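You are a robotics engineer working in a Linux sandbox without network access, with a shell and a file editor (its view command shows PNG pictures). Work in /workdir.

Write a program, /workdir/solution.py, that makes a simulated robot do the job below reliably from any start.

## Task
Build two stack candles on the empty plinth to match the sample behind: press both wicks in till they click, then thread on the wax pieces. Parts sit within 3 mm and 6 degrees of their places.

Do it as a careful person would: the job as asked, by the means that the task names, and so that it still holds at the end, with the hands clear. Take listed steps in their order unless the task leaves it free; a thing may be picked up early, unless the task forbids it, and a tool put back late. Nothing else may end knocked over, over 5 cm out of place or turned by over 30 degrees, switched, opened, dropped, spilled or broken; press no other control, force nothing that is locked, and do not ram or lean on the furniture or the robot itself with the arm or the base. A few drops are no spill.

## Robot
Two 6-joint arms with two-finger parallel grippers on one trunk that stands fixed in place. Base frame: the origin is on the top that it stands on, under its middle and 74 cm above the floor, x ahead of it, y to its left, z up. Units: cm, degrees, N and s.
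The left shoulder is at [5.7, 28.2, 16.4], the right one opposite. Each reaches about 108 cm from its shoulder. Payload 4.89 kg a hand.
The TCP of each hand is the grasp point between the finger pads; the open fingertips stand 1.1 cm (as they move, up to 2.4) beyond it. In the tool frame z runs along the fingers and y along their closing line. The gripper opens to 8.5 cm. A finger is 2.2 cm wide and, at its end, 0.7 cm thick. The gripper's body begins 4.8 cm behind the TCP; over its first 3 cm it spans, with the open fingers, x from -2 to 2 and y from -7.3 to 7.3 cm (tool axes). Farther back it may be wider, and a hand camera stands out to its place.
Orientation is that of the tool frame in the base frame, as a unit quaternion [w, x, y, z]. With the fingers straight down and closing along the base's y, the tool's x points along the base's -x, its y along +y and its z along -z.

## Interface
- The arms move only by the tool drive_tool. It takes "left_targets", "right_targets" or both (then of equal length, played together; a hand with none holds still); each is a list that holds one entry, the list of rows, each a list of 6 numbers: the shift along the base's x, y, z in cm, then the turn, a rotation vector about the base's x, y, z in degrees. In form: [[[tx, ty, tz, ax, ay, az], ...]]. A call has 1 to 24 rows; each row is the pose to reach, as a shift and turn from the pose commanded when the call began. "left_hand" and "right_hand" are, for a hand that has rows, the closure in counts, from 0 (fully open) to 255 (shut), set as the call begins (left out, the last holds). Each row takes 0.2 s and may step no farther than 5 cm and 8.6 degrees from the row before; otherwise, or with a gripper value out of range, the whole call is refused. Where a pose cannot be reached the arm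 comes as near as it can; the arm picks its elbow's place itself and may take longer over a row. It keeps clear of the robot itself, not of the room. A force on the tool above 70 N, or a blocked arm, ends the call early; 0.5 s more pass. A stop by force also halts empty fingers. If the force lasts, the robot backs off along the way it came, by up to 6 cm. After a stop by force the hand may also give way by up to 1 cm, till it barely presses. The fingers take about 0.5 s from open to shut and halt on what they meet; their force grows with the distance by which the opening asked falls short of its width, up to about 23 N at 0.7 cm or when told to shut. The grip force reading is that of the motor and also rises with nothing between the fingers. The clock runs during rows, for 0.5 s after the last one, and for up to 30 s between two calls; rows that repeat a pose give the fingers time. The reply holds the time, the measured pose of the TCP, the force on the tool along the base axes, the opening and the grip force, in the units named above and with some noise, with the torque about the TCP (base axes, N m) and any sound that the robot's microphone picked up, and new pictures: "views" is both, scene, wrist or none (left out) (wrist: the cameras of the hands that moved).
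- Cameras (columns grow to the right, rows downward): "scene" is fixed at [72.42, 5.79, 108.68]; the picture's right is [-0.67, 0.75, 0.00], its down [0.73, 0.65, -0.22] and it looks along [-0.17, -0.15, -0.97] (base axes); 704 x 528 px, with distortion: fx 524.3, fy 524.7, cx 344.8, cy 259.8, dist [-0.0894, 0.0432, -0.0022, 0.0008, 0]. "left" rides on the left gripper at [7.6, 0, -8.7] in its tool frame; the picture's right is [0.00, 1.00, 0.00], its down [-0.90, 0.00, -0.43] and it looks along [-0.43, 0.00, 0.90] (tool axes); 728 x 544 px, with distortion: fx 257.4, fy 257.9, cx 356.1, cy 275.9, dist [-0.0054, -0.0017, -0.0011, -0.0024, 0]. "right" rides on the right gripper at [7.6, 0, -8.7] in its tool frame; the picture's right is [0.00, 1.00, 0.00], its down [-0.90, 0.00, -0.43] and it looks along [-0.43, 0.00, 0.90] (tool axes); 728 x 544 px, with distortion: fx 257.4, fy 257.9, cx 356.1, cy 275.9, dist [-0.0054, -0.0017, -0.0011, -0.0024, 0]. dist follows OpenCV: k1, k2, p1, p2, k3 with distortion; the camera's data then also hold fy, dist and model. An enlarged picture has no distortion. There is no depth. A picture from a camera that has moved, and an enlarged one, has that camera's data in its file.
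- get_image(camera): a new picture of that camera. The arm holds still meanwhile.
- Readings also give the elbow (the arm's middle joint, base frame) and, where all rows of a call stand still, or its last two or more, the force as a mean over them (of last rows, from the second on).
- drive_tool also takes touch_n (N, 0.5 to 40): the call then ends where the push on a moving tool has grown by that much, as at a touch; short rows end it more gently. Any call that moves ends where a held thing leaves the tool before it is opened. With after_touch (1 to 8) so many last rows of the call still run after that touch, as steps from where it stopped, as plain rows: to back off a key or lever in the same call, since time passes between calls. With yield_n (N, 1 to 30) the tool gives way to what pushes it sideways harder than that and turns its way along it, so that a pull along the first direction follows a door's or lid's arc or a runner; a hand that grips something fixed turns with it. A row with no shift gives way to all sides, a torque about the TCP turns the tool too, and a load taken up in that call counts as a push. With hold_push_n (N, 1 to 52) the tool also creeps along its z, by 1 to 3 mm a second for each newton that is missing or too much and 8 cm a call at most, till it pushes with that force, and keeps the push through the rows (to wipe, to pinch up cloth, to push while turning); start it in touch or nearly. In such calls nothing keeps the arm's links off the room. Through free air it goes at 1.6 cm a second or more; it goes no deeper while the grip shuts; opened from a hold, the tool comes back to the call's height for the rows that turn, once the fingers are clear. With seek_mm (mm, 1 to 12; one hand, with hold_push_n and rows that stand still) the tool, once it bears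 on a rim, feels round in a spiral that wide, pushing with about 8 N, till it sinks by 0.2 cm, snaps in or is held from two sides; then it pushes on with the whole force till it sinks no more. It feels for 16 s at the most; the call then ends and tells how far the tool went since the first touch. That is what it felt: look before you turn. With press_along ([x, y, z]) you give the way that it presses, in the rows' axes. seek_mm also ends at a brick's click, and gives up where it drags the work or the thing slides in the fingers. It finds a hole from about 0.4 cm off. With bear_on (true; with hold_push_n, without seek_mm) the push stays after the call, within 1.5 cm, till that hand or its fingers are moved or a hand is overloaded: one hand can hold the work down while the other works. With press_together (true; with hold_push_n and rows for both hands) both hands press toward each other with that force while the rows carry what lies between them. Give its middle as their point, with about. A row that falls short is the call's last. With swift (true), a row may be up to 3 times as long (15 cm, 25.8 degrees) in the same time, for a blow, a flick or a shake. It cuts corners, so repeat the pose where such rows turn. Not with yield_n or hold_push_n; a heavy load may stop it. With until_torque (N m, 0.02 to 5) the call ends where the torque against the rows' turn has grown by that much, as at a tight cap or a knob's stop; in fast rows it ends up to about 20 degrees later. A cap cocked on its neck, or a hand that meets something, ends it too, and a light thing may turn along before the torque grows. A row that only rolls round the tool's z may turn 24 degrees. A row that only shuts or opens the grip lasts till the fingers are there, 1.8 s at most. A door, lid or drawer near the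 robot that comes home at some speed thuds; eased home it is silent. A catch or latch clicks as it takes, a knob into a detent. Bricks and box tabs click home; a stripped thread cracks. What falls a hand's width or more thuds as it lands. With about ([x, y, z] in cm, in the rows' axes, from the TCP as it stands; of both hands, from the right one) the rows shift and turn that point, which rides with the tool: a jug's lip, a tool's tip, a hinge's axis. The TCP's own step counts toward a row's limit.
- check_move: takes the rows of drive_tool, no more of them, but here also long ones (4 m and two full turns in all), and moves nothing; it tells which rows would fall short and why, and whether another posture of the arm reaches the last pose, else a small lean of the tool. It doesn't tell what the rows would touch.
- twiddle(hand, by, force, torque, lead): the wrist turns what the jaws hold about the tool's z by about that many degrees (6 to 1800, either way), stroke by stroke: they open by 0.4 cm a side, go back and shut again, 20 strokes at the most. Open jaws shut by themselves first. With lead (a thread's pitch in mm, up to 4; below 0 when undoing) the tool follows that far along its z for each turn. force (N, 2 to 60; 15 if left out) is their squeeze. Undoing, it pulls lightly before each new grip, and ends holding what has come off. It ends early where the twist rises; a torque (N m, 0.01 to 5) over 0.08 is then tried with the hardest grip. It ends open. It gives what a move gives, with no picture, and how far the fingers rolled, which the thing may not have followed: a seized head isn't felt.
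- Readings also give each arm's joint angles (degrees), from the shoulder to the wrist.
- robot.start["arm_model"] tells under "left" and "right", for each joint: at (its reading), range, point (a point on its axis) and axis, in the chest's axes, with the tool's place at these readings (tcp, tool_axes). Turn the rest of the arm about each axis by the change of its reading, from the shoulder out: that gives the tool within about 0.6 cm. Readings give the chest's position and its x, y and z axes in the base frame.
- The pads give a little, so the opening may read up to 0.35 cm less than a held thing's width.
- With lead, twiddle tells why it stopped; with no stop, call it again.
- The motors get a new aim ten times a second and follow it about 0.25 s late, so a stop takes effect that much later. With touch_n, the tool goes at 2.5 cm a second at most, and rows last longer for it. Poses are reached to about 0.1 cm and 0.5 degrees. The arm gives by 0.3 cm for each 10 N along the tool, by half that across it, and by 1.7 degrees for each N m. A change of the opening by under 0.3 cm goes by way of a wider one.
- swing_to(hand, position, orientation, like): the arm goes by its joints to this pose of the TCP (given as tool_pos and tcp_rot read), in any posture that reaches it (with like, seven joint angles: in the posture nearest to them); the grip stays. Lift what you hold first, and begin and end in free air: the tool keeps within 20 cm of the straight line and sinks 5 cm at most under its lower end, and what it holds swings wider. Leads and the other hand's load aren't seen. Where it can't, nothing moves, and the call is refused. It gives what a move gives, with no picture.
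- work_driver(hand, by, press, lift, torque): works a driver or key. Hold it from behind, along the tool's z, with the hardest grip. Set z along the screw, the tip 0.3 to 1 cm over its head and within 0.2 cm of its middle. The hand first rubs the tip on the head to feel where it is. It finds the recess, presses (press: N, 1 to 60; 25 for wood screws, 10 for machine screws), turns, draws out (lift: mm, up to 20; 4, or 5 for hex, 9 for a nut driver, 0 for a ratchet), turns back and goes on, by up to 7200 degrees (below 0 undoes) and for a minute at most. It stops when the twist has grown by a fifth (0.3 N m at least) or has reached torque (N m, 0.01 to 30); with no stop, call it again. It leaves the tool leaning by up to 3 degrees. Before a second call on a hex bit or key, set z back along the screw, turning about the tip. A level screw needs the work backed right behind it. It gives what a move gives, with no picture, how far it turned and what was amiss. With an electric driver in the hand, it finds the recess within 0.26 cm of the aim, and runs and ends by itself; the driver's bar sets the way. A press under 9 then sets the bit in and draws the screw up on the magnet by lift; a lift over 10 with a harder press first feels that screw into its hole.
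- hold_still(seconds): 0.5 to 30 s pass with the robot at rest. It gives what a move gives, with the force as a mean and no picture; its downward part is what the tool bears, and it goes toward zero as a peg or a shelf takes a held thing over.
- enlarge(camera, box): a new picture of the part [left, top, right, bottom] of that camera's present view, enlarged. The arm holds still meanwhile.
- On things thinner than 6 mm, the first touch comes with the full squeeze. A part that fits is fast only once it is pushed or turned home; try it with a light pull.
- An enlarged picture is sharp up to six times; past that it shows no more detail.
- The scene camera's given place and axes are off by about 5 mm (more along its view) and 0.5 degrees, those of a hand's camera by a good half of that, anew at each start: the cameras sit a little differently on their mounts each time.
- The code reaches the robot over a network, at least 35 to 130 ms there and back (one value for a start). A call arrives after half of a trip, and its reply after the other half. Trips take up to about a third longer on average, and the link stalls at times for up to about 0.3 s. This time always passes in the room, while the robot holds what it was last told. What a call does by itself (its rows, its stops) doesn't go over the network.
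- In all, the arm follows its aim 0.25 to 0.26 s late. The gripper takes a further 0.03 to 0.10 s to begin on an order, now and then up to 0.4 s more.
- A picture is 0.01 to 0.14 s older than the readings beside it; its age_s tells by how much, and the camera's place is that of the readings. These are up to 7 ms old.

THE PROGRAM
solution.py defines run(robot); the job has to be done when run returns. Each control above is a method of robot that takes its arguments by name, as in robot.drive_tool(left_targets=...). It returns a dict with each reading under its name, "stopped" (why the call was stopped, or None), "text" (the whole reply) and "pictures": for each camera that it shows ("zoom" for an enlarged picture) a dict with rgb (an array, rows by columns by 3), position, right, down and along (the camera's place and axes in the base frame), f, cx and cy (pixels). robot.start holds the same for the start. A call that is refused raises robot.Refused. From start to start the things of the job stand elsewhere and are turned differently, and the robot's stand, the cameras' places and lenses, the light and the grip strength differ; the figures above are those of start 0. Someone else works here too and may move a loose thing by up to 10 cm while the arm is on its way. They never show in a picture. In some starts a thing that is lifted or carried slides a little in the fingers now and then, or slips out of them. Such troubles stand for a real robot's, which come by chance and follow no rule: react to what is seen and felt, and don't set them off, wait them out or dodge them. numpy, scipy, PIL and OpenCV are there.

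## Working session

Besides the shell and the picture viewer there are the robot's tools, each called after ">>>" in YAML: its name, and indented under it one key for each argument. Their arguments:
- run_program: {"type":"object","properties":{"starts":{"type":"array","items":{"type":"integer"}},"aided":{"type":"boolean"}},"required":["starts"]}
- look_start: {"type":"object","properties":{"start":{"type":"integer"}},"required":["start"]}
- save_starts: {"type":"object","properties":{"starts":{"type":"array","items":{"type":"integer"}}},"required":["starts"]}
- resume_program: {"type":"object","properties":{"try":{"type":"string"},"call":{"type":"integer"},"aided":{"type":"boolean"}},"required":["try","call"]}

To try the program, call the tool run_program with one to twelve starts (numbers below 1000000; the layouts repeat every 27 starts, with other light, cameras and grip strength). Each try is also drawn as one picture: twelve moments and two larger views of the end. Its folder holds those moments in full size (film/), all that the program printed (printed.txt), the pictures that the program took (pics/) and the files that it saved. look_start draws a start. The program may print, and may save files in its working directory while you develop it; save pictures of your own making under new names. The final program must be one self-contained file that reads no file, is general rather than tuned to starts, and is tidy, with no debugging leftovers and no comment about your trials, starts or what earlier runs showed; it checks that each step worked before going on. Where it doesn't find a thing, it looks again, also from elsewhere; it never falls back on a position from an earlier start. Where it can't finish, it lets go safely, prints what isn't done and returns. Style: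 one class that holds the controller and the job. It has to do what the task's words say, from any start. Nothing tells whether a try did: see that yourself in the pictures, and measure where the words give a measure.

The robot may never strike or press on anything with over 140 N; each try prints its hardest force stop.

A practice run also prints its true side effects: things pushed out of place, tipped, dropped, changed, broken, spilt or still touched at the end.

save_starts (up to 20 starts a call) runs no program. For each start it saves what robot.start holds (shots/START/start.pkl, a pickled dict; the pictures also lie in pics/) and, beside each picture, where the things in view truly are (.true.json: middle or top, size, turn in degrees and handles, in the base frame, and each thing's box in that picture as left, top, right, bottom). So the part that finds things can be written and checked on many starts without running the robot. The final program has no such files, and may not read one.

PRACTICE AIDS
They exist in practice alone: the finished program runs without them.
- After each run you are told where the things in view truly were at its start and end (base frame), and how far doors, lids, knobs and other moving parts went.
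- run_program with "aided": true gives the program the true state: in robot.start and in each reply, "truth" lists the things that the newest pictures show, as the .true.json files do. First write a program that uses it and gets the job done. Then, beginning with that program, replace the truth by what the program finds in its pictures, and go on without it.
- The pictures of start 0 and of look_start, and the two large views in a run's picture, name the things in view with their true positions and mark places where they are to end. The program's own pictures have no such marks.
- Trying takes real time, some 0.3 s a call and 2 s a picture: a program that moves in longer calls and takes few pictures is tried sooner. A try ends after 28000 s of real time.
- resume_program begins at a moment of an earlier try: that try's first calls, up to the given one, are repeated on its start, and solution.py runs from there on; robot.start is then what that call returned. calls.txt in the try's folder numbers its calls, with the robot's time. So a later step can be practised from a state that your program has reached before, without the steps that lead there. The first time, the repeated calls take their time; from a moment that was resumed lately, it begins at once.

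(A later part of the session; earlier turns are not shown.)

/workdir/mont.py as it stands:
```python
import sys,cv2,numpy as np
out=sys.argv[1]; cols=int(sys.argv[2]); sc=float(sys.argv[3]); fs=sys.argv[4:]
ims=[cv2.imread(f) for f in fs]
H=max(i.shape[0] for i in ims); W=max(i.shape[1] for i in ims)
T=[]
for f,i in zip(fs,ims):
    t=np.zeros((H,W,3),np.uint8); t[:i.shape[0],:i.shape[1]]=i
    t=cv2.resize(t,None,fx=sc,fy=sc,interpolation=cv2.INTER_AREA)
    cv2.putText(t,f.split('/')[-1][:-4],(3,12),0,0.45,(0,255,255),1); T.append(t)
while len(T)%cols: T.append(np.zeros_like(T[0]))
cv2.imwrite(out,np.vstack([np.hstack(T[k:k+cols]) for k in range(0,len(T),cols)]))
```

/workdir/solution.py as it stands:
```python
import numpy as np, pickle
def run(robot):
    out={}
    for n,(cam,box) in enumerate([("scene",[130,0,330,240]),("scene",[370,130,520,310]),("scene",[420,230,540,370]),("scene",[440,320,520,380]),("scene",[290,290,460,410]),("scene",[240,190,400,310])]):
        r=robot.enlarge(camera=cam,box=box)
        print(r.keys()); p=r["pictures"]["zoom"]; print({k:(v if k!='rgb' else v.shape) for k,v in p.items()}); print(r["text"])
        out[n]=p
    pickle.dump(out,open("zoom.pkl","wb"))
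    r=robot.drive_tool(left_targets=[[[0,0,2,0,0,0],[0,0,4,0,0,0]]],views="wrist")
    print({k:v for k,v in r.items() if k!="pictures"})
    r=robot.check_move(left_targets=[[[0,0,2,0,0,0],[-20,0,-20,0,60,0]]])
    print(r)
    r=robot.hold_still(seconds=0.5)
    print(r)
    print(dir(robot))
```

```bash
cd /workdir
python3 - <<'E'
import pickle,cv2,numpy as np,json
for s in range(0,27,4):
    d=pickle.load(open(f'/workdir/shots/{s}/start.pkl','rb'))
    m=d['arm_model']; print(s,d['chest position'],d['chest axes'],m['left']['point'][0],m['right']['point'][0],m['left']['range']==m['right']['range'],m['left']['range'], d['pictures']['left']['f'],d['pictures']['left']['cx'],d['pictures']['right']['cx'])
z=pickle.load(open('/workdir/runs/004_start19/zoom.pkl','rb'))
def onz(p,u,v,h):
    d=p['along']+p['right']*(u-p['cx'])/p['f']+p['down']*(v-p['cy'])/p['f']; return p['position']+d*(h-p['position'][2])/d[2]
p=z[1]; a=onz(p,850-704,388,2); b=onz(p,923-704,458,2); print(a,b,np.linalg.norm(a-b))
p=z[5]; print(np.linalg.norm(onz(p,1974-1408,845-525,2)-onz(p,2028-1408,845-525,2)))
p=z[4]; print('chamfer',np.linalg.norm(onz(p,1251-704,882-525,1.6)-onz(p,1284-704,882-525,1.6)),'disc',np.linalg.norm(onz(p,1183-704,890-525,1.2)-onz(p,1351-704,890-525,1.2)),'cone hole',np.linalg.norm(onz(p,821-704,879-525,2.8)-onz(p,840-704,879-525,2.8)))
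# table corners and wall in a few starts
def onz2(p,u,v,h):
    K=np.array([[p['f'],0,p['cx']],[0,p['fy'],p['cy']],[0,0,1]]); x,y=cv2.undistortPoints(np.array([[[u,v]]],float),K,p['dist'])[0,0]
    d=p['along']+p['right']*x+p['down']*y; return np.round(p['position']+d*(h-p['position'][2])/d[2],1)
for s,pts,w in [(0,[(119,119),(553,511)],[(0,358),(190,190)]),(4,[(802-704,714-528),(1260-704,1023-528)],[(0,935-528),(866-704,766-528)]),(14,[(1436-1408,859-528),(2025-1408,892-528),(1495-1408,593-528),(1990-1408,598-528)],[(1482-1408,520),(1503-1408,890-528)]),(23,[(1444-1408,776-528),(1532-1408,544-528),(1978-1408,628-528)],[(1462-1408,520),(1530-1408,830-528)]),(26,[(1464-1408,1347-1056),(2009-1408,1383-1056),(1582-1408,1277-1056)],[(1530-1408,1490-1056),(1590-1408,1420-1056)])]:
    p=pickle.load(open(f'/workdir/shots/{s}/start.pkl','rb'))['pictures']['scene']
    print(s,[onz2(p,*q,0) for q in pts],'wall',[onz2(p,*q,-74) for q in w])
E
```

```text
0 [-0.01, -0.01, 16.41] [[1.0, 0.0, 0.0], [0.0, 1.0, 0.0], [0.0, 0.0, 1.0]] [6.0, 42.0, 0.0] [6.0, -42.0, 0.0] True [[-170.0, 170.0], [-95.0, 112.0], [0.0, 0.0], [2.0, 164.0], [-66.0, 273.0], [-170.0, 170.0], [-175.0, 175.0]] 257.4 356.1 356.1
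4 [-0.01, 0.01, 16.39] [[1.0, 0.0, 0.0], [0.0, 1.0, 0.0], [0.0, 0.0, 1.0]] [6.0, 42.0, 0.0] [6.0, -42.0, 0.0] True [[-170.0, 170.0], [-95.0, 112.0], [0.0, 0.0], [2.0, 164.0], [-66.0, 273.0], [-170.0, 170.0], [-175.0, 175.0]] 257.4 356.1 356.1
8 [-0.01, 0.0, 16.4] [[1.0, 0.0, 0.0], [0.0, 1.0, 0.0], [0.0, 0.0, 1.0]] [6.0, 42.0, 0.0] [6.0, -42.0, 0.0] True [[-170.0, 170.0], [-95.0, 112.0], [0.0, 0.0], [2.0, 164.0], [-66.0, 273.0], [-170.0, 170.0], [-175.0, 175.0]] 257.4 356.1 356.1
12 [0.01, 0.0, 16.38] [[1.0, 0.0, 0.0], [0.0, 1.0, 0.0], [0.0, 0.0, 1.0]] [6.0, 42.0, 0.0] [6.0, -42.0, 0.0] True [[-170.0, 170.0], [-95.0, 112.0], [0.0, 0.0], [2.0, 164.0], [-66.0, 273.0], [-170.0, 170.0], [-175.0, 175.0]] 257.4 356.1 356.1
16 [-0.0, -0.0, 16.38] [[1.0, 0.0, 0.0], [0.0, 1.0, 0.0], [0.0, 0.0, 1.0]] [6.0, 42.0, 0.0] [6.0, -42.0, 0.0] True [[-170.0, 170.0], [-95.0, 112.0], [0.0, 0.0], [2.0, 164.0], [-66.0, 273.0], [-170.0, 170.0], [-175.0, 175.0]] 257.4 356.1 356.1
20 [0.0, -0.0, 16.4] [[1.0, 0.0, 0.0], [0.0, 1.0, 0.0], [0.0, 0.0, 1.0]] [6.0, 42.0, 0.0] [6.0, -42.0, 0.0] True [[-170.0, 170.0], [-95.0, 112.0], [0.0, 0.0], [2.0, 164.0], [-66.0, 273.0], [-170.0, 170.0], [-175.0, 175.0]] 257.4 356.1 356.1
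24 [-0.01, 0.0, 16.4] [[1.0, 0.0, 0.0], [0.0, 1.0, 0.0], [0.0, 0.0, 1.0]] [6.0, 42.0, 0.0] [6.0, -42.0, 0.0] True [[-170.0, 170.0], [-95.0, 112.0], [0.0, 0.0], [2.0, 164.0], [-66.0, 273.0], [-170.0, 170.0], [-175.0, 175.0]] 257.4 356.1 356.1
[38.34606369 -1.1520298   2.        ] [36.63945556  8.6909314   2.        ] 9.989814642248094
2.229057116139954
chamfer 1.075798894806442 disc 5.4944917113756935 cone hole 0.6058217538060493
0 [array([ 63.9, -72. ,   0. ]), array([64.4, 53.7,  0. ])] wall [array([149.7, -89.4, -74. ]), array([ 59.9, -82.8, -74. ])]
4 [array([ 64.8, -59.9,   0. ]), array([64.7, 65.1,  0. ])] wall [array([136.2, -79.3, -74. ]), array([ 58.8, -70.3, -74. ])]
14 [array([ 64.1, -51.6,   0. ]), array([64.1, 74.2,  0. ]), array([ -4.4, -52. ,   0. ]), array([-9.6, 71.9,  0. ])] wall [array([105.7, -63.5, -74. ]), array([ 57. , -65.2, -74. ])]
23 [array([ 86.8, -31.2,   0. ]), array([ 38.7, -79.4,   0. ]), array([-49.9,   7.2,   0. ])] wall [array([159.5,  25. , -74. ]), array([ 99.5, -34.1, -74. ])]
26 [array([ 60.2, -75.3,   0. ]), array([61.9, 47.5,  0. ]), array([-11., -76.,   0.])] wall [array([  6.2, -94.7, -74. ]), array([-50.9, -95.8, -74. ])]
```

```bash
cd /workdir; cat > base.py <<'E'
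import numpy as np, pickle, cv2
from scipy.spatial.transform import Rotation as Rot
def frame(az,tilt):
    a,t=np.radians(az),np.radians(tilt)
    z=np.array([np.sin(t)*np.cos(a),np.sin(t)*np.sin(a),-np.cos(t)])
    x=np.array([np.cos(t)*np.cos(a),np.cos(t)*np.sin(a),np.sin(t)])
    return np.column_stack([x,np.cross(z,x),z])
def tip(w): return 1.1+np.sqrt(5.7**2-(3.75-(8.5-w)/2)**2)-4.29
class B:
    def __init__(s,robot):
        s.robot=robot; s.r=dict(robot.start); s.n=0; s.log=[]
    def up(s,r):
        s.r.update(r); return r
    def pose(s,h):
        q=s.r[h+'_tcp_rot']; return np.array(s.r[h+'_tool_pos']),Rot.from_quat([*q[1:],q[0]]).as_matrix()
    def go(s,h,p,R=None,step=4.0,grip=None,hold=0,say=None,**o):
        while True:
            p0,R0=s.pose(h); R=R0 if R is None else R
            d=np.array(p)-p0; rv=Rot.from_matrix(R@R0.T).as_rotvec(degrees=True)
            n=int(max(1,np.ceil(np.linalg.norm(d)/step),np.ceil(np.linalg.norm(rv)/7)))
            rows=[list(map(float,np.r_[d,rv]*min(k/n,1))) for k in range(1,n+1+hold)][:24]
            a={h+'_targets':[rows],**o}
            if grip is not None: a[h+'_hand']=int(np.clip(255*(1-grip/8.5),0,255))
            r=s.up(s.robot.drive_tool(**a))
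            if n<=24 or r['stopped']: break
        p1,R1=s.pose(h)
        if say: print(say,'t',r['time'],'pos',p1,'err',np.round(p1-p,2),'rot',np.round(Rot.from_matrix(R1@R.T).as_rotvec(degrees=True),1),'F',r[h+'_ft_force'],r[h+'_ft_torque'],'w',r[h+'_grip_width'],r[h+'_finger_force'],r['stopped'],[l for l in r['text'].split('\n') if not l.startswith(('left_','right_','chest','time','left joints','right joints'))])
        return r
    def pic(s,cam,box=None):
        r=s.robot.enlarge(camera=cam,box=box) if box else s.robot.get_image(camera=cam)
        if 'truth' in r: s.truth=r['truth']
        return r
E
cat base.py - > solution.py <<'E'
def run(robot):
    b=B(robot); T=robot.start['truth']; print(type(T)); 
    if isinstance(T,dict): print(T.keys()); T=T.get('things',T)
    print(T[0])
    g=lambda n:[t for t in T if t['name']==n]
    pl=g('candle plinth')[0]; ax=np.array([np.cos(np.radians(pl['yaw'])),np.sin(np.radians(pl['yaw'])),0])
    S=np.array(pl['centre'])-5*ax; S[2]=0
    h='right'; R=frame(180,50); Z=np.array([0,0,1.])
    def tcp(c,w,low,R): return np.array([c[0],c[1],low])-R@np.array([-1.1,0,tip(w)])
    W=np.array([36.1,-29.1,0])
    R=frame(130,50)
    b.go(h,tcp(W,3.8,25,R),R,say='above',grip=6.0,views='wrist')
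    b.go(h,tcp(W,3.8,6,R),R,say='low',views='wrist')
    b.go(h,tcp(W,3.8,1.3,R),R,step=1.5,say='at',views='both')
    b.go(h,tcp(W,3.8,1.3,R),R,say='at')
    b.go(h,tcp(W,3.8,1.3,R),R,grip=0,hold=3,say='shut',views='wrist')
    b.pic('right',[270,250,450,385])
    b.go(h,tcp(W,3.8,12,R),R,say='lift',views='both')
    R=frame(180,50)
    b.go(h,tcp(S,3.8,12,R),R,say='over',views='wrist')
    b.go(h,tcp(S,3.8,4,R),R,say='near',views='wrist')
    b.go(h,tcp(S,3.8,4,R),R,say='near')
    for z in np.arange(3.4,1.2,-0.2):
        r=b.go(h,tcp(S,3.8,z,R),R,say='z%.1f'%z)
        if r[h+'_ft_force'][2]>35: break
    b.pic('right');b.pic('scene',[370,130,470,230])
    p,_=b.pose(h)
    b.go(h,p+0.6*Z,R,grip=6,say='open')
    b.go(h,p+8*Z,R,say='up',views='both')
    D=np.array([37.6,-23.0,0])
    b.go(h,tcp(S,5.2,25,R),R,say='up',grip=7.5)
    b.go(h,tcp(D,5.2,25,R),R,say='up',views='wrist')
    R=frame(145,50)
    b.go(h,tcp(D,5.2,6,R),R,say='low',views='wrist')
    b.go(h,tcp(D,5.2,0.3,R),R,step=1.5,say='at',views='wrist')
    b.go(h,tcp(D,5.2,0.3,R),R,grip=0,hold=3,say='shut',views='wrist')
    b.go(h,tcp(D,5.2,21,R),R,say='lift',views='wrist')
    R=frame(180,50)
    b.go(h,tcp(S,5.2,21,R),R,say='over',views='wrist')
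    b.go(h,tcp(S,5.2,20,R),R,say='over',views='wrist')
    b.pic('right',[270,250,450,385])
    for z in [19.5,19,18.5,18,17,15,12,9,6,4,3.5,3.2,3.0]:
        r=b.go(h,tcp(S,5.2,z,R),R,say='z%.1f'%z,step=0.5,touch_n=8,views='wrist' if z in(18,12,4) else 'none')
        if r['stopped']: break
    p,_=b.pose(h)
    b.go(h,p,R,grip=7,hold=2,say='open',views='both')
    b.go(h,p+[6,0,5],R,say='back',views='both')
E
```

```text
(no output)
```

>>> run_program:
  starts: [0]
  aided: true

```text
start 0: the program ran to its end; ended at 55 s after 48 calls; force stops 0; side effects: none; picture: runs/005_start0/film.png
truly, at the start (base frame, cm): candle plinth middle [32.5, -5.8, 1.0], turned 83.0 degrees; green wax disc middle [37.6, -23.0, 0.8], turned -1.0 degrees; pink wax ball middle [47.0, -5.6, 1.7], turned -9.0 degrees; yellow wax spindle middle [54.5, -19.5, 1.2], turned 60.0 degrees; purple wax drum middle [28.1, -43.8, 1.4], turned -6.0 degrees; orange wax cone middle [51.1, 19.4, 1.4], turned 15.0 degrees; cream wax dome middle [63.4, -19.3, 1.0], turned 113.0 degrees; orange wax drum middle [53.8, -10.3, 1.4], turned -155.0 degrees; pink wax spindle middle [49.3, -44.4, 1.2], turned -61.0 degrees; blue wax disc middle [45.9, 32.5, 0.8], turned -121.0 degrees; green wax cone middle [60.2, -35.5, 1.4], turned -108.0 degrees; yellow wax ball middle [44.9, -18.6, 1.7], turned -138.0 degrees; purple wax dome middle [32.4, 19.6, 1.0], turned 118.0 degrees; brass footed wick middle [36.1, -29.1, 9.1], turned 89.0 degrees; brass footed wick middle [23.8, 10.9, 9.1], turned 50.0 degrees
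truly, at the end (base frame, cm): candle plinth middle [32.5, -5.8, 1.0], turned 83.0 degrees; green wax disc middle [31.8, -10.8, 3.7], turned 34.0 degrees; pink wax ball middle [47.0, -5.6, 1.7], turned -9.0 degrees; yellow wax spindle middle [54.5, -19.5, 1.2], turned 60.0 degrees; purple wax drum middle [28.1, -43.8, 1.4], turned -6.0 degrees; orange wax cone middle [51.1, 19.4, 1.4], turned 15.0 degrees; cream wax dome middle [63.4, -19.3, 1.0], turned 113.0 degrees; orange wax drum middle [53.8, -10.3, 1.4], turned -155.0 degrees; blue wax disc middle [45.9, 32.5, 0.8], turned -121.0 degrees; green wax cone middle [60.2, -35.5, 1.4], turned -108.0 degrees; yellow wax ball middle [44.9, -18.6, 1.7], turned -138.0 degrees; purple wax dome middle [32.4, 19.6, 1.0], turned 118.0 degrees; brass footed wick middle [31.9, -10.8, 10.3], turned 140.0 degrees; brass footed wick middle [23.8, 10.9, 9.1], turned 50.0 degrees; finished sample middle [14.7, -8.3, 12.2], turned 72.0 degrees
 0.1 -0.  -0.1] F [-0.4, -0.3, -0.7] [0.04, 0.04, -0.01] w 5.24 22.5 None []
over t 34.9 pos [ 32.82 -10.88  23.1 ] err [ 0.02 -0.12 -0.1 ] rot [-0.1  0.1  0. ] F [-0.1, -0.9, -0.7] [-0.02, -0.01, -0.05] w 5.24 22.5 None []
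over t 35.7 pos [ 32.86 -10.75  22.25] err [0.06 0.01 0.05] rot [ 0.4 -0.3 -0. ] F [0.5, -0.1, 0.0] [0.0, -0.03, 0.01] w 5.24 22.7 None []
z19.5 t 36.8 pos [ 32.8  -10.72  21.72] err [0.   0.04 0.02] rot [0.  0.1 0. ] F [0.0, -0.5, -1.0] [0.03, 0.0, 0.0] w 5.24 22.9 None []
z19.0 t 37.8 pos [ 32.74 -10.77  21.22] err [-0.06 -0.01  0.02] rot [-0.   0.1 -0.1] F [-0.1, 0.4, -1.2] [0.05, 0.0, 0.0] w 5.24 22.4 None ['heard: pop']
z18.5 t 38.8 pos [ 32.85 -10.81  20.68] err [ 0.05 -0.05 -0.02] rot [0.  0.1 0. ] F [0.5, 0.1, -0.2] [-0.01, -0.01, 0.0] w 5.24 23.0 None []
z18.0 t 39.6 pos [ 32.8  -10.72  20.22] err [0.   0.04 0.02] rot [0.  0.1 0. ] F [0.9, -0.4, -0.5] [-0.02, 0.0, -0.01] w 5.24 22.9 None []
z17.0 t 40.8 pos [ 32.79 -10.75  19.16] err [-0.01  0.01 -0.04] rot [0.  0.1 0. ] F [-0.1, 0.2, 0.0] [0.01, -0.02, -0.01] w 5.24 23.0 None []
z15.0 t 42.1 pos [ 32.74 -10.81  17.24] err [-0.06 -0.05  0.04] rot [-0.   0.1 -0.1] F [0.4, 0.1, 0.1] [0.02, -0.02, -0.03] w 5.24 22.3 None []
z12.0 t 44.1 pos [ 32.82 -10.77  14.19] err [ 0.02 -0.01 -0.01] rot [0.  0.1 0. ] F [0.9, 0.8, 0.4] [-0.01, 0.0, -0.01] w 5.24 23.0 None []
z9.0 t 46.0 pos [ 32.86 -10.77  11.18] err [ 0.06 -0.01 -0.02] rot [-0.1 -0.2  0.3] F [0.6, 0.0, 0.1] [-0.03, 0.03, -0.03] w 5.24 22.7 None []
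z6.0 t 47.7 pos [ 32.76 -10.65   8.21] err [-0.04  0.11  0.01] rot [-0.2 -0.1 -0.2] F [0.8, -0.5, -0.4] [-0.02, -0.01, 0.0] w 5.24 22.9 None []
z4.0 t 49.5 pos [ 32.83 -10.75   6.2 ] err [0.03 0.01 0.  ] rot [0.2 0.1 0.2] F [0.0, -0.3, -0.8] [0.0, 0.0, 0.0] w 5.24 22.3 None []
z3.5 t 50.6 pos [ 32.81 -10.81   5.72] err [ 0.01 -0.05  0.02] rot [0.2 0.1 0.2] F [0.7, 0.3, -0.3] [0.02, -0.02, -0.04] w 5.24 22.7 None []
z3.2 t 51.4 pos [ 32.85 -10.79   5.42] err [ 0.05 -0.03  0.02] rot [ 0.  -0.1 -0.3] F [-0.6, 0.2, 4.4] [0.08, 0.03, 0.0] w 5.24 22.2 None ['heard: snap']
z3.0 t 52.1 pos [ 32.85 -10.79   5.42] err [ 0.05 -0.03  0.22] rot [-0.  -0.1 -0.1] F [1.0, -2.9, 8.1] [0.02, -0.01, 0.02] w 5.24 22.5 None []
open t 53.8 pos [ 32.72 -10.71   5.17] err [-0.13  0.08 -0.25] rot [-0.3  0.1  0.1] F [-0.2, 0.7, 0.5] [-0.02, 0.01, 0.01] w 7.03 0.1 None []
back t 55.0 pos [ 38.82 -10.85  10.51] err [-0.03 -0.06  0.09] rot [ 0.2  0.1 -0.1] F [-0.4, -0.7, -0.1] [0.0, 0.0, 0.0] w 7.03 0.2 None []
```

```bash
cd /workdir; head -32 runs/005_start0/printed.txt | cut -c1-250; ls runs/005_start0/pics | grep png | tr '\n' ' '
```

```text
<class 'list'>
{'name': 'candle plinth', 'centre': [32.5, -5.8, 1.0], 'size': [20.0, 9.0, 2.0], 'yaw': 83.0, 'tilt': 0, 'foot_top_z': [0.0, 2.0]}
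above t 2.6 pos [ 36.8  -29.81  27.35] err [0.   0.12 0.01] rot [ 0.3 -0.1 -0.2] F [-0.7, -0.6, 0.1] [0.01, -0.02, 0.03] w 6.04 0.1 None []
low t 4.2 pos [ 36.77 -30.06   8.25] err [-0.03 -0.13 -0.09] rot [-0.3  0.4  0.2] F [-0.8, -0.2, 0.0] [0.02, 0.0, 0.0] w 6.04 0.1 None []
at t 5.6 pos [ 36.84 -29.99   3.72] err [ 0.04 -0.06  0.08] rot [-0.1 -0.1  0.1] F [0.7, 0.3, -0.1] [0.0, -0.01, -0.04] w 6.04 0.1 None []
at t 6.4 pos [ 36.77 -29.92   3.63] err [-0.03  0.01 -0.01] rot [-0.2 -0.1  0.2] F [-0.6, 0.3, 0.1] [0.0, 0.01, 0.02] w 6.04 0.0 None []
shut t 7.8 pos [ 36.83 -29.87   3.64] err [ 0.03  0.06 -0.  ] rot [ 0.   0.1 -0.4] F [0.5, 0.7, 0.3] [-0.01, -0.03, 0.02] w 3.74 23.4 None []
lift t 9.1 pos [ 36.84 -29.89  14.28] err [ 0.04  0.04 -0.06] rot [ 0.1 -0.  -0.1] F [0.3, -0.6, -0.8] [0.0, -0.01, -0.01] w 3.74 22.2 None []
over t 11.5 pos [ 32.88 -10.71  14.33] err [-0.09  0.05 -0.01] rot [-0.1  0.1  0.3] F [1.2, -0.1, 0.3] [-0.01, 0.01, 0.0] w 3.74 22.9 None []
near t 12.6 pos [ 33.07 -10.82   6.36] err [ 0.1  -0.06  0.02] rot [ 0.3 -0.2 -0.2] F [0.4, -0.5, -1.0] [0.03, 0.0, -0.02] w 3.74 23.1 None []
near t 13.4 pos [ 32.98 -10.72   6.34] err [ 0.01  0.04 -0.  ] rot [-0.1  0.2  0.3] F [0.3, 0.6, -0.9] [-0.03, 0.01, -0.02] w 3.74 23.0 None []
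z3.4 t 14.2 pos [ 32.93 -10.75   5.72] err [-0.04  0.01 -0.02] rot [ 0.3  0.1 -0.2] F [-0.6, -0.2, -1.5] [0.02, -0.03, 0.03] w 3.74 22.8 None []
z3.2 t 15.0 pos [ 33.01 -10.82   5.62] err [ 0.04 -0.06  0.08] rot [ 0.3 -0.1 -0.2] F [0.2, -0.1, -1.3] [-0.03, -0.03, 0.04] w 3.74 23.1 None []
z3.0 t 15.8 pos [ 33.03 -10.76   5.39] err [0.06 0.   0.05] rot [-0.4  0.1  0.2] F [0.4, 1.5, 2.3] [-0.04, 0.04, -0.04] w 3.74 23.1 None []
z2.8 t 16.6 pos [ 33.   -10.73   5.07] err [ 0.03  0.03 -0.07] rot [-0.1 -0.   0.2] F [2.2, 1.7, -1.0] [0.06, -0.05, -0.03] w 3.74 22.6 None []
z2.6 t 17.4 pos [ 32.98 -10.72   4.97] err [0.01 0.04 0.03] rot [-0.1 -0.2  0.3] F [2.9, 0.6, 0.5] [0.02, -0.05, 0.03] w 3.74 22.2 None []
z2.4 t 18.2 pos [ 33.   -10.79   4.84] err [ 0.03 -0.03  0.1 ] rot [ 0.4  0.1 -0.3] F [4.3, 1.8, 1.3] [0.11, -0.05, 0.03] w 3.74 23.5 None ['heard: snap']
z2.2 t 19.0 pos [ 33.   -10.77   4.83] err [ 0.03 -0.01  0.29] rot [ 0.1  0.1 -0. ] F [4.2, 1.1, 9.7] [0.17, 0.04, -0.11] w 3.74 23.2 None []
z2.0 t 19.8 pos [ 33.   -10.78   4.51] err [ 0.03 -0.02  0.17] rot [-0.2  0.3 -0.3] F [1.7, 0.6, 18.1] [-0.03, 0.17, -0.08] w 3.74 22.7 None []
z1.8 t 20.6 pos [ 32.97 -10.77   4.28] err [-0.   -0.01  0.14] rot [-0.   0.3 -0.1] F [2.0, 0.9, 24.9] [-0.04, 0.25, -0.18] w 3.74 22.5 None []
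z1.6 t 21.3 pos [ 32.97 -10.77   4.28] err [-0.   -0.01  0.34] rot [-0.   0.3 -0.1] F [0.1, 1.2, 35.2] [0.02, 0.42, -0.2] w 3.74 22.7 None []
open t 22.8 pos [ 32.74 -10.85   4.01] err [-0.23 -0.08 -0.87] rot [-0.1 -0.8  0.2] F [1.5, -0.5, 6.6] [0.01, -0.01, 0.0] w 6.17 0.4 None []
up t 24.0 pos [ 33.02 -10.71  12.1 ] err [ 0.05  0.06 -0.18] rot [-0.  -0.3  0.3] F [0.1, -0.1, -0.7] [0.02, -0.02, -0.02] w 6.05 0.1 None []
up t 25.4 pos [ 32.84 -10.67  27.31] err [0.04 0.09 0.11] rot [ 0.2 -0.1  0.1] F [0.4, 0.7, 0.3] [0.01, -0.01, 0.0] w 7.51 0.1 None []
up t 26.8 pos [ 38.43 -23.13  27.03] err [-0.08 -0.13 -0.17] rot [ 0.2  0.3 -0.1] F [-0.9, 0.6, -0.1] [0.01, 0.0, 0.0] w 7.51 0.0 None []
low t 28.4 pos [ 38.22 -23.46   8.2 ] err [-0.12  0.06  0.  ] rot [ 0.2  0.6 -0. ] F [-0.4, -0.1, 0.0] [-0.01, 0.02, -0.01] w 7.51 0.0 None []
at t 29.9 pos [ 38.38 -23.54   2.6 ] err [ 0.04 -0.02  0.1 ] rot [-0.3 -0.4 -0. ] F [0.4, 0.5, -0.5] [0.0, -0.01, -0.01] w 7.51 0.1 None []
shut t 31.3 pos [ 38.41 -23.54   2.52] err [ 0.07 -0.02  0.02] rot [-0.   0.2  0.1] F [0.5, 0.8, -0.1] [0.0, 0.01, 0.07] w 5.24 22.8 None []
lift t 33.1 pos [ 38.26 -23.41  23.17] err [-0.08  0.11 -0.03] rot [ 0.1 -0.  -0.1] F [-0.4, -0.3, -0.7] [0.04, 0.04, -0.01] w 5.24 22.5 None []
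over t 34.9 pos [ 32.82 -10.88  23.1 ] err [ 0.02 -0.12 -0.1 ] rot [-0.1  0.1  0. ] F [-0.1, -0.9, -0.7] [-0.02, -0.01, -0.05] w 5.24 22.5 None []
over t 35.7 pos [ 32.86 -10.75  22.25] err [0.06 0.01 0.05] rot [ 0.4 -0.3 -0. ] F [0.5, -0.1, 0.0] [0.0, -0.03, 0.01] w 5.24 22.7 None []
z19.5 t 36.8 pos [ 32.8  -10.72  21.72] err [0.   0.04 0.02] rot [0.  0.1 0. ] F [0.0, -0.5, -1.0] [0.03, 0.0, 0.0] w 5.24 22.9 None []
000_left.png 000_right.png 000_scene.png 001_right.png 002_right.png 003_right.png 003_scene.png 005_right.png 006_zoom.png 007_right.png 007_scene.png 008_right.png 009_right.png 023_right.png 024_zoom.png 026_right.png 026_scene.png 028_right.png 029_right.png 030_right.png 032_right.png 033_right.png 034_right.png 036_right.png 037_zoom.png 041_right.png 045_right.png 049_right.png 054_right.png 054_scene.png 055_right.png 055_scene.png 
```

View /workdir/runs/005_start0/film.png

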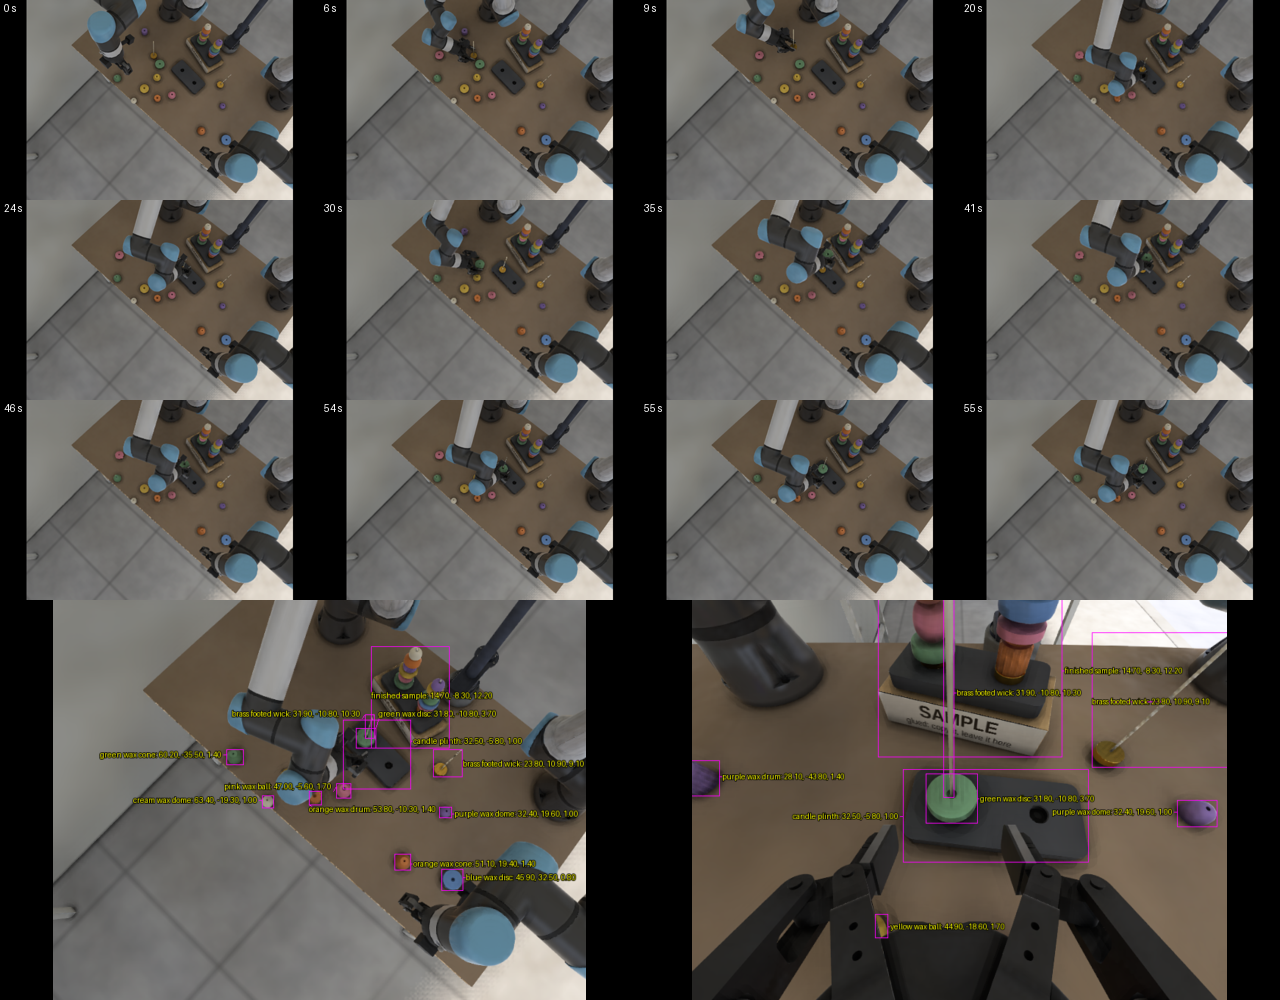

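```bash
cd /workdir/runs/005_start0/pics; python3 /workdir/mont.py /workdir/pics/a.png 3 0.9 001_right.png 002_right.png 003_right.png 006_zoom.png 009_right.png 026_right.png 030_right.png 036_right.png 037_zoom.png
```

```text
(no output)
```

View /workdir/pics/a.png

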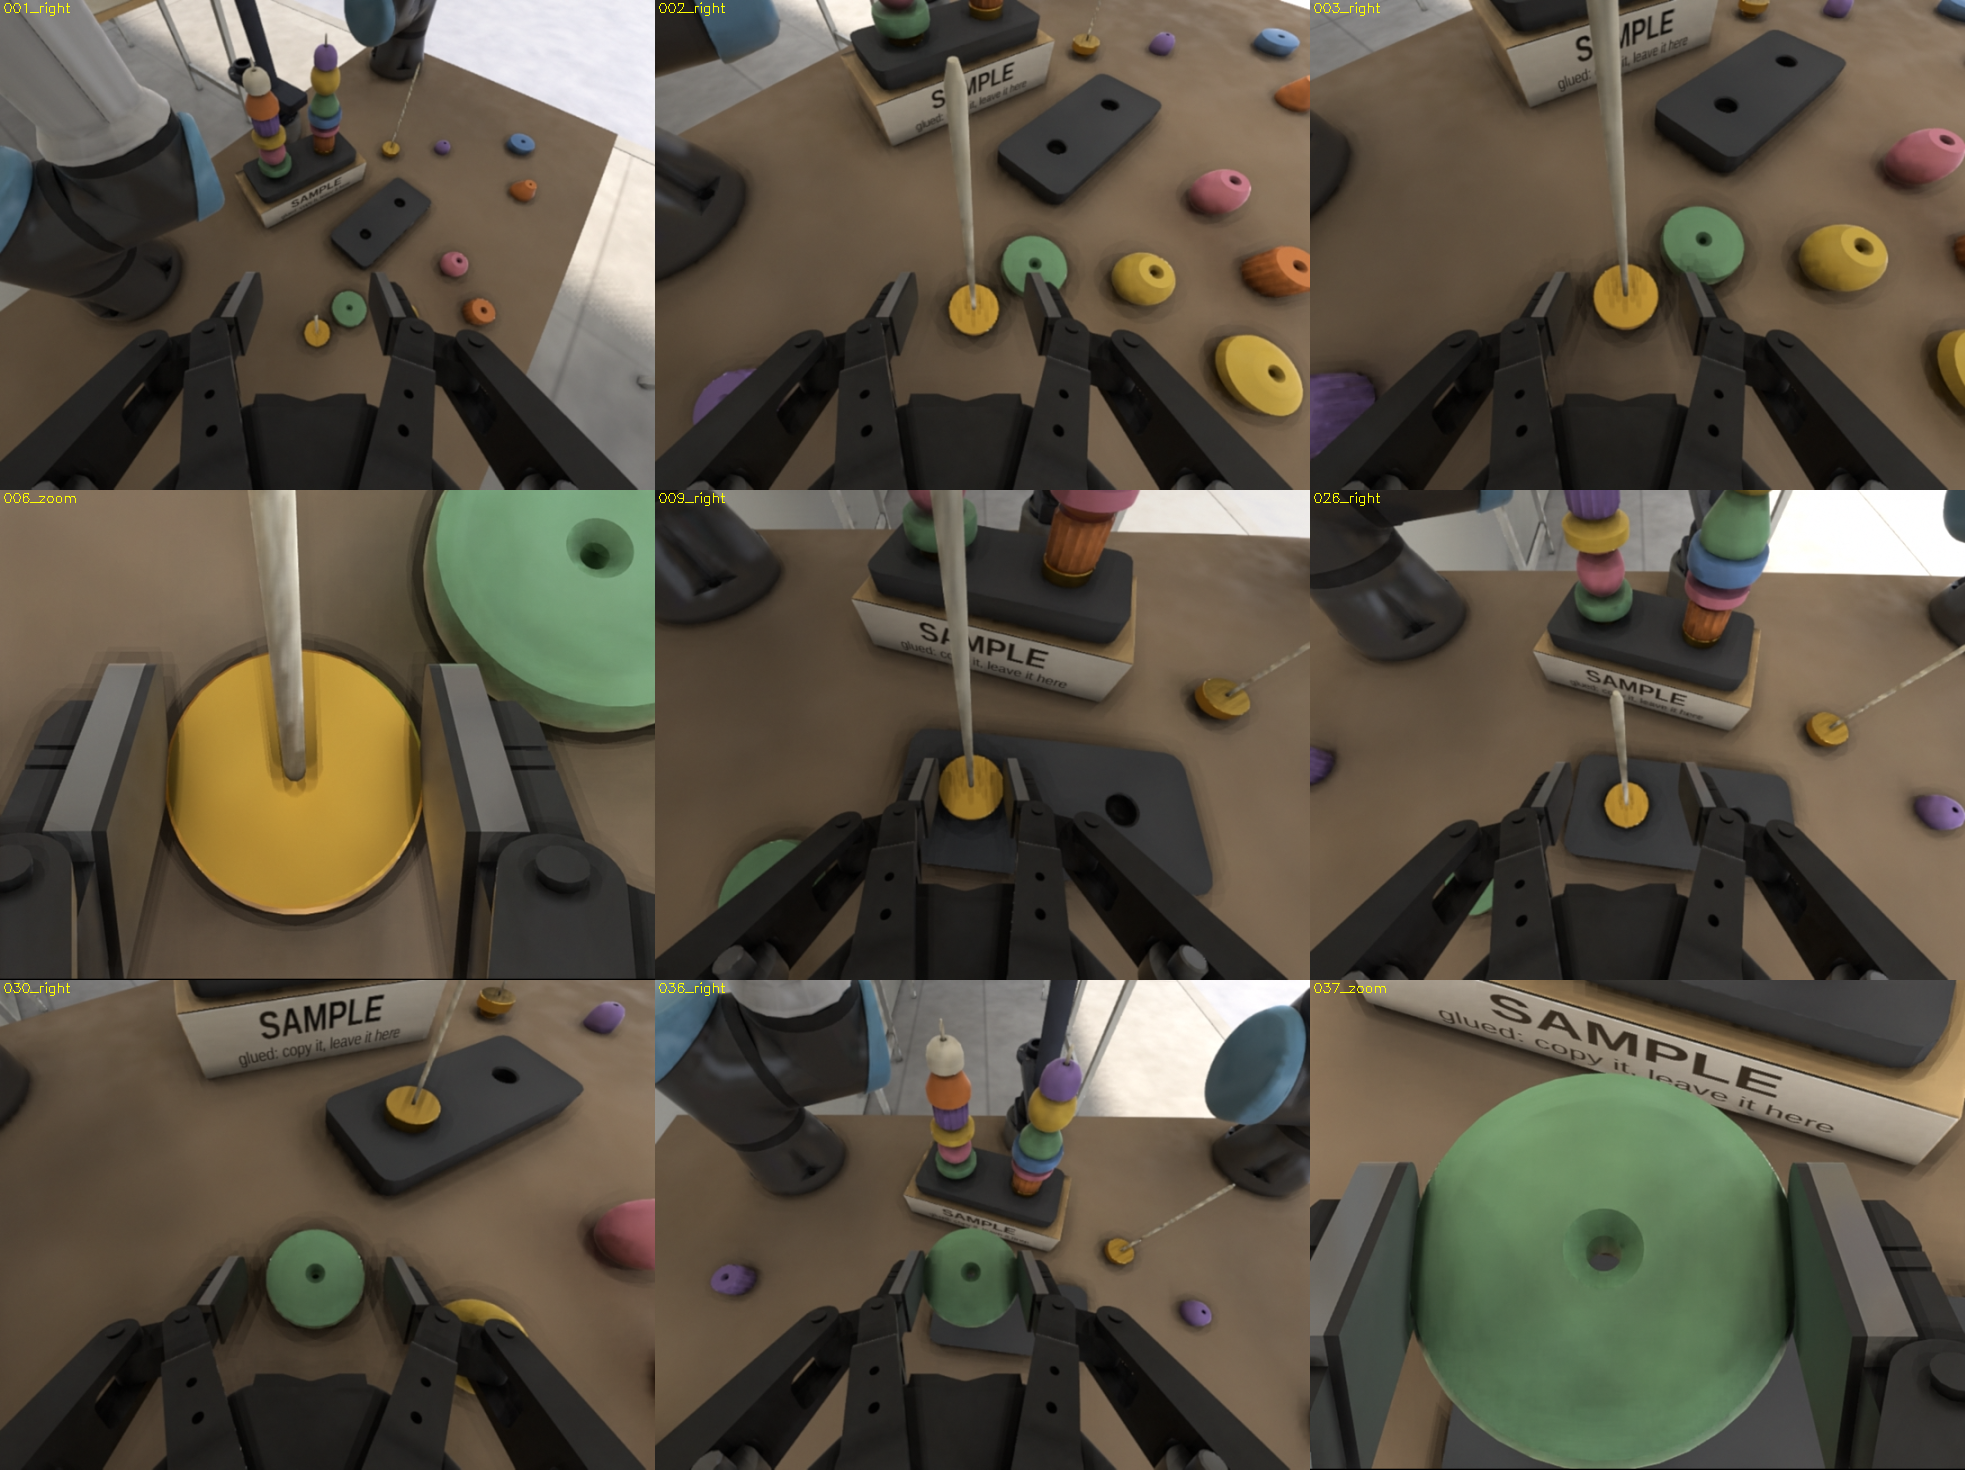

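```bash
cd /workdir
cat base.py - > solution.py <<'E'
def run(robot):
    b=B(robot); T=robot.start['truth']
    g=lambda n:[t for t in T if t['name']==n]
    pl=g('candle plinth')[0]; ax=np.array([np.cos(np.radians(pl['yaw'])),np.sin(np.radians(pl['yaw'])),0])
    S=np.array(pl['centre'])-5*ax; S[2]=0
    h='right'; Z=np.array([0,0,1.])
    def tcp(c,w,low,R): return np.array([c[0],c[1],low])-R@np.array([-1.1,0,tip(w)])
    W=np.array([36.1,-29.1,0])
    R=frame(130,50)
    b.go(h,tcp(W,3.8,25,R),R,grip=6.0)
    b.go(h,tcp(W,3.8,3,R),R)
    b.go(h,tcp(W,3.8,0.9,R),R,step=1.5)
    b.go(h,tcp(W,3.8,0.9,R),R,grip=0,hold=3,say='shut')
    b.go(h,tcp(W,3.8,12,R),R)
    R=frame(180,50)
    b.go(h,tcp(S,3.8,12,R),R)
    S1=S+[0.15,0.1,0]
    b.go(h,tcp(S1,3.8,3.6,R),R,say='near')
    b.go(h,tcp(S1,3.8,3.6,R),R,say='near')
    r=b.go(h,tcp(S1,3.8,1.6,R),R,say='press',step=0.2,touch_n=10)
    r=b.go(h,b.pose(h)[0]-0.3*Z,R,say='press',step=0.1,touch_n=15)
    r=b.go(h,b.pose(h)[0]+0.3*Z,R,say='unload',step=0.1)
    r=b.go(h,b.pose(h)[0]+0.2*Z,R,say='pull',step=0.1,touch_n=5)
    p,_=b.pose(h)
    b.go(h,p,R,grip=6,say='open')
    b.go(h,tcp(S,5.2,25,R),R,say='up',grip=7.5)
    top=2.9
    for n,w,H,az,off in [('orange wax drum',3.6,2.8,180,[0.2,0,0]),('yellow wax ball',4.0,3.4,180,[0,0.3,0]),('yellow wax spindle',4.8,2.4,180,[-0.4,0,0])]:
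        D=np.array(g(n)[0]['centre']); R=frame(az,50)
        b.go(h,tcp(D,w,25,R),R,grip=w+2)
        b.go(h,tcp(D,w,3,R),R)
        b.go(h,tcp(D,w,0.3,R),R,step=1.5,say='at')
        b.go(h,tcp(D,w,0.3,R),R,grip=0,hold=3,say='shut')
        b.go(h,tcp(D,w,21,R),R,say='lift')
        b.pic('right',[270,250,450,385])
        R=frame(180,50); S1=S+off
        b.go(h,tcp(S1,w,21,R),R)
        b.go(h,tcp(S1,w,20,R),R,say='over')
        for z in [19,18,15,top+1.5,top-0.2]:
            r=b.go(h,tcp(S1,w,z,R),R,say='z%.1f'%z,step=0.5,touch_n=8)
            if r['stopped']: break
        b.pic('right',[270,250,450,385])
        p,_=b.pose(h)
        b.go(h,p,R,grip=w+2,hold=2,say='open')
        b.go(h,tcp(S,w,25,R),R,views='wrist')
        top+=H
E
```

```text
(no output)
```

>>> run_program:
  starts: [0]
  aided: true

```text
start 0: the program ran to its end; ended at 88 s after 62 calls; force stops 0; side effects: none; picture: runs/006_start0/film.png
truly, at the start (base frame, cm): candle plinth middle [32.5, -5.8, 1.0], turned 83.0 degrees; green wax disc middle [37.6, -23.0, 0.8], turned -1.0 degrees; pink wax ball middle [47.0, -5.6, 1.7], turned -9.0 degrees; yellow wax spindle middle [54.5, -19.5, 1.2], turned 60.0 degrees; purple wax drum middle [28.1, -43.8, 1.4], turned -6.0 degrees; orange wax cone middle [51.1, 19.4, 1.4], turned 15.0 degrees; cream wax dome middle [63.4, -19.3, 1.0], turned 113.0 degrees; orange wax drum middle [53.8, -10.3, 1.4], turned -155.0 degrees; pink wax spindle middle [49.3, -44.4, 1.2], turned -61.0 degrees; blue wax disc middle [45.9, 32.5, 0.8], turned -121.0 degrees; green wax cone middle [60.2, -35.5, 1.4], turned -108.0 degrees; yellow wax ball middle [44.9, -18.6, 1.7], turned -138.0 degrees; purple wax dome middle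 [32.4, 19.6, 1.0], turned 118.0 degrees; brass footed wick middle [36.1, -29.1, 9.1], turned 89.0 degrees; brass footed wick middle [23.8, 10.9, 9.1], turned 50.0 degrees
truly, at the end (base frame, cm): candle plinth middle [32.5, -5.7, 1.0], turned 83.0 degrees; green wax disc middle [37.6, -23.0, 0.8], turned -1.0 degrees; pink wax ball middle [47.0, -5.6, 1.7], turned -9.0 degrees; yellow wax spindle middle [31.9, -10.6, 10.3], turned 71.0 degrees; purple wax drum middle [28.1, -43.8, 1.4], turned -6.0 degrees; orange wax cone middle [51.1, 19.4, 1.4], turned 15.0 degrees; cream wax dome middle [63.4, -19.3, 1.0], turned 113.0 degrees; orange wax drum middle [32.0, -10.7, 4.3], turned -155.0 degrees; pink wax spindle middle [49.3, -44.4, 1.2], turned -61.0 degrees; blue wax disc middle [45.9, 32.5, 0.8], turned -121.0 degrees; green wax cone middle [60.2, -35.5, 1.4], turned -108.0 degrees; yellow wax ball middle [31.9, -10.5, 7.4], turned -140.0 degrees; purple wax dome middle [32.4, 19.6, 1.0], turned 118.0 degrees; brass footed wick middle [31.9, -10.6, 10.3], turned 143.0 degrees; brass footed wick middle [23.8, 10.9, 9.1], turned 50.0 degrees; finished sample middle [14.7, -8.3, 12.2], turned 72.0 degrees
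2 t 61.9 pos [ 32.98 -10.51   9.59] err [ 0.03 -0.05  0.06] rot [0.  0.1 0. ] F [-0.8, -0.5, -0.5] [-0.02, -0.02, -0.01] w 4.09 23.0 None []
z5.5 t 63.5 pos [ 32.9  -10.52   8.39] err [-0.05 -0.06  0.56] rot [0.  0.1 0. ] F [-0.1, -1.1, -0.1] [-0.01, 0.03, 0.06] w 4.05 22.0 stopped in row 4 (right hand): the force on the tool changed by as much as was asked; the commanded pose now lies on the row's line, as far along as the tool got ['heard: snap', "stopped in row 4 (right hand): the force on the tool changed by as much as was asked; the commanded pose now lies on the row's line, as far along as the tool got"]
open t 64.9 pos [ 32.98 -10.46   8.4 ] err [0.08 0.06 0.01] rot [0.  0.1 0. ] F [0.2, -0.2, 0.0] [0.03, -0.02, 0.02] w 6.03 0.0 None []
at t 71.3 pos [ 55.47 -19.52   2.55] err [ 0.   -0.02  0.  ] rot [0.  0.3 0. ] F [-0.8, -0.5, 0.5] [-0.02, -0.04, 0.0] w 6.85 0.0 None []
shut t 72.7 pos [ 55.46 -19.52   2.59] err [-0.01 -0.02  0.04] rot [-0.1 -0.3  0. ] F [0.4, -0.2, 0.4] [-0.01, 0.03, -0.02] w 4.94 23.3 None []
lift t 74.5 pos [ 55.48 -19.42  23.3 ] err [0.01 0.08 0.05] rot [-0.  -0.1  0. ] F [0.0, 0.4, -1.1] [-0.01, -0.01, 0.0] w 4.94 22.5 None []
over t 77.4 pos [ 32.48 -10.7   22.13] err [ 0.02  0.06 -0.12] rot [-0.1  0.1  0. ] F [-0.8, -0.6, -0.9] [0.02, 0.05, 0.0] w 4.9 21.3 None []
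z19.0 t 78.3 pos [ 32.48 -10.78  21.29] err [ 0.02 -0.02  0.04] rot [-0.  -0.1 -0.1] F [0.5, 0.2, -0.3] [0.0, 0.01, 0.01] w 4.87 21.2 None ['heard: pop']
z18.0 t 79.6 pos [ 32.39 -10.7   20.23] err [-0.07  0.06 -0.02] rot [-0.  -0.1 -0.1] F [-0.6, -0.2, 0.0] [-0.02, 0.01, 0.01] w 4.87 21.3 None []
z15.0 t 81.3 pos [ 32.54 -10.77  17.25] err [ 0.08 -0.01  0.  ] rot [0.3 0.2 0. ] F [1.0, 0.3, 0.1] [0.0, 0.02, -0.01] w 4.87 20.6 None []
z10.6 t 83.7 pos [ 32.45 -10.77  12.82] err [-0.01 -0.01 -0.03] rot [-0.  -0.1  0. ] F [0.1, 0.3, -0.7] [-0.04, 0.01, 0.06] w 4.87 20.7 None []
z8.9 t 85.2 pos [ 32.51 -10.71  11.77] err [0.05 0.05 0.62] rot [-0.  -0.1  0. ] F [0.6, -0.4, 0.1] [-0.01, 0.02, 0.0] w 4.76 18.5 stopped in row 4 (right hand): the force on the tool changed by as much as was asked; the commanded pose now lies on the row's line, as far along as the tool got ["stopped in row 4 (right hand): the force on the tool changed by as much as was asked; the commanded pose now lies on the row's line, as far along as the tool got"]
open t 86.5 pos [ 32.42 -10.78  11.73] err [-0.09 -0.07 -0.04] rot [-0.  -0.1  0. ] F [0.0, -0.6, 0.0] [0.01, -0.01, 0.0] w 6.81 0.1 None []
```

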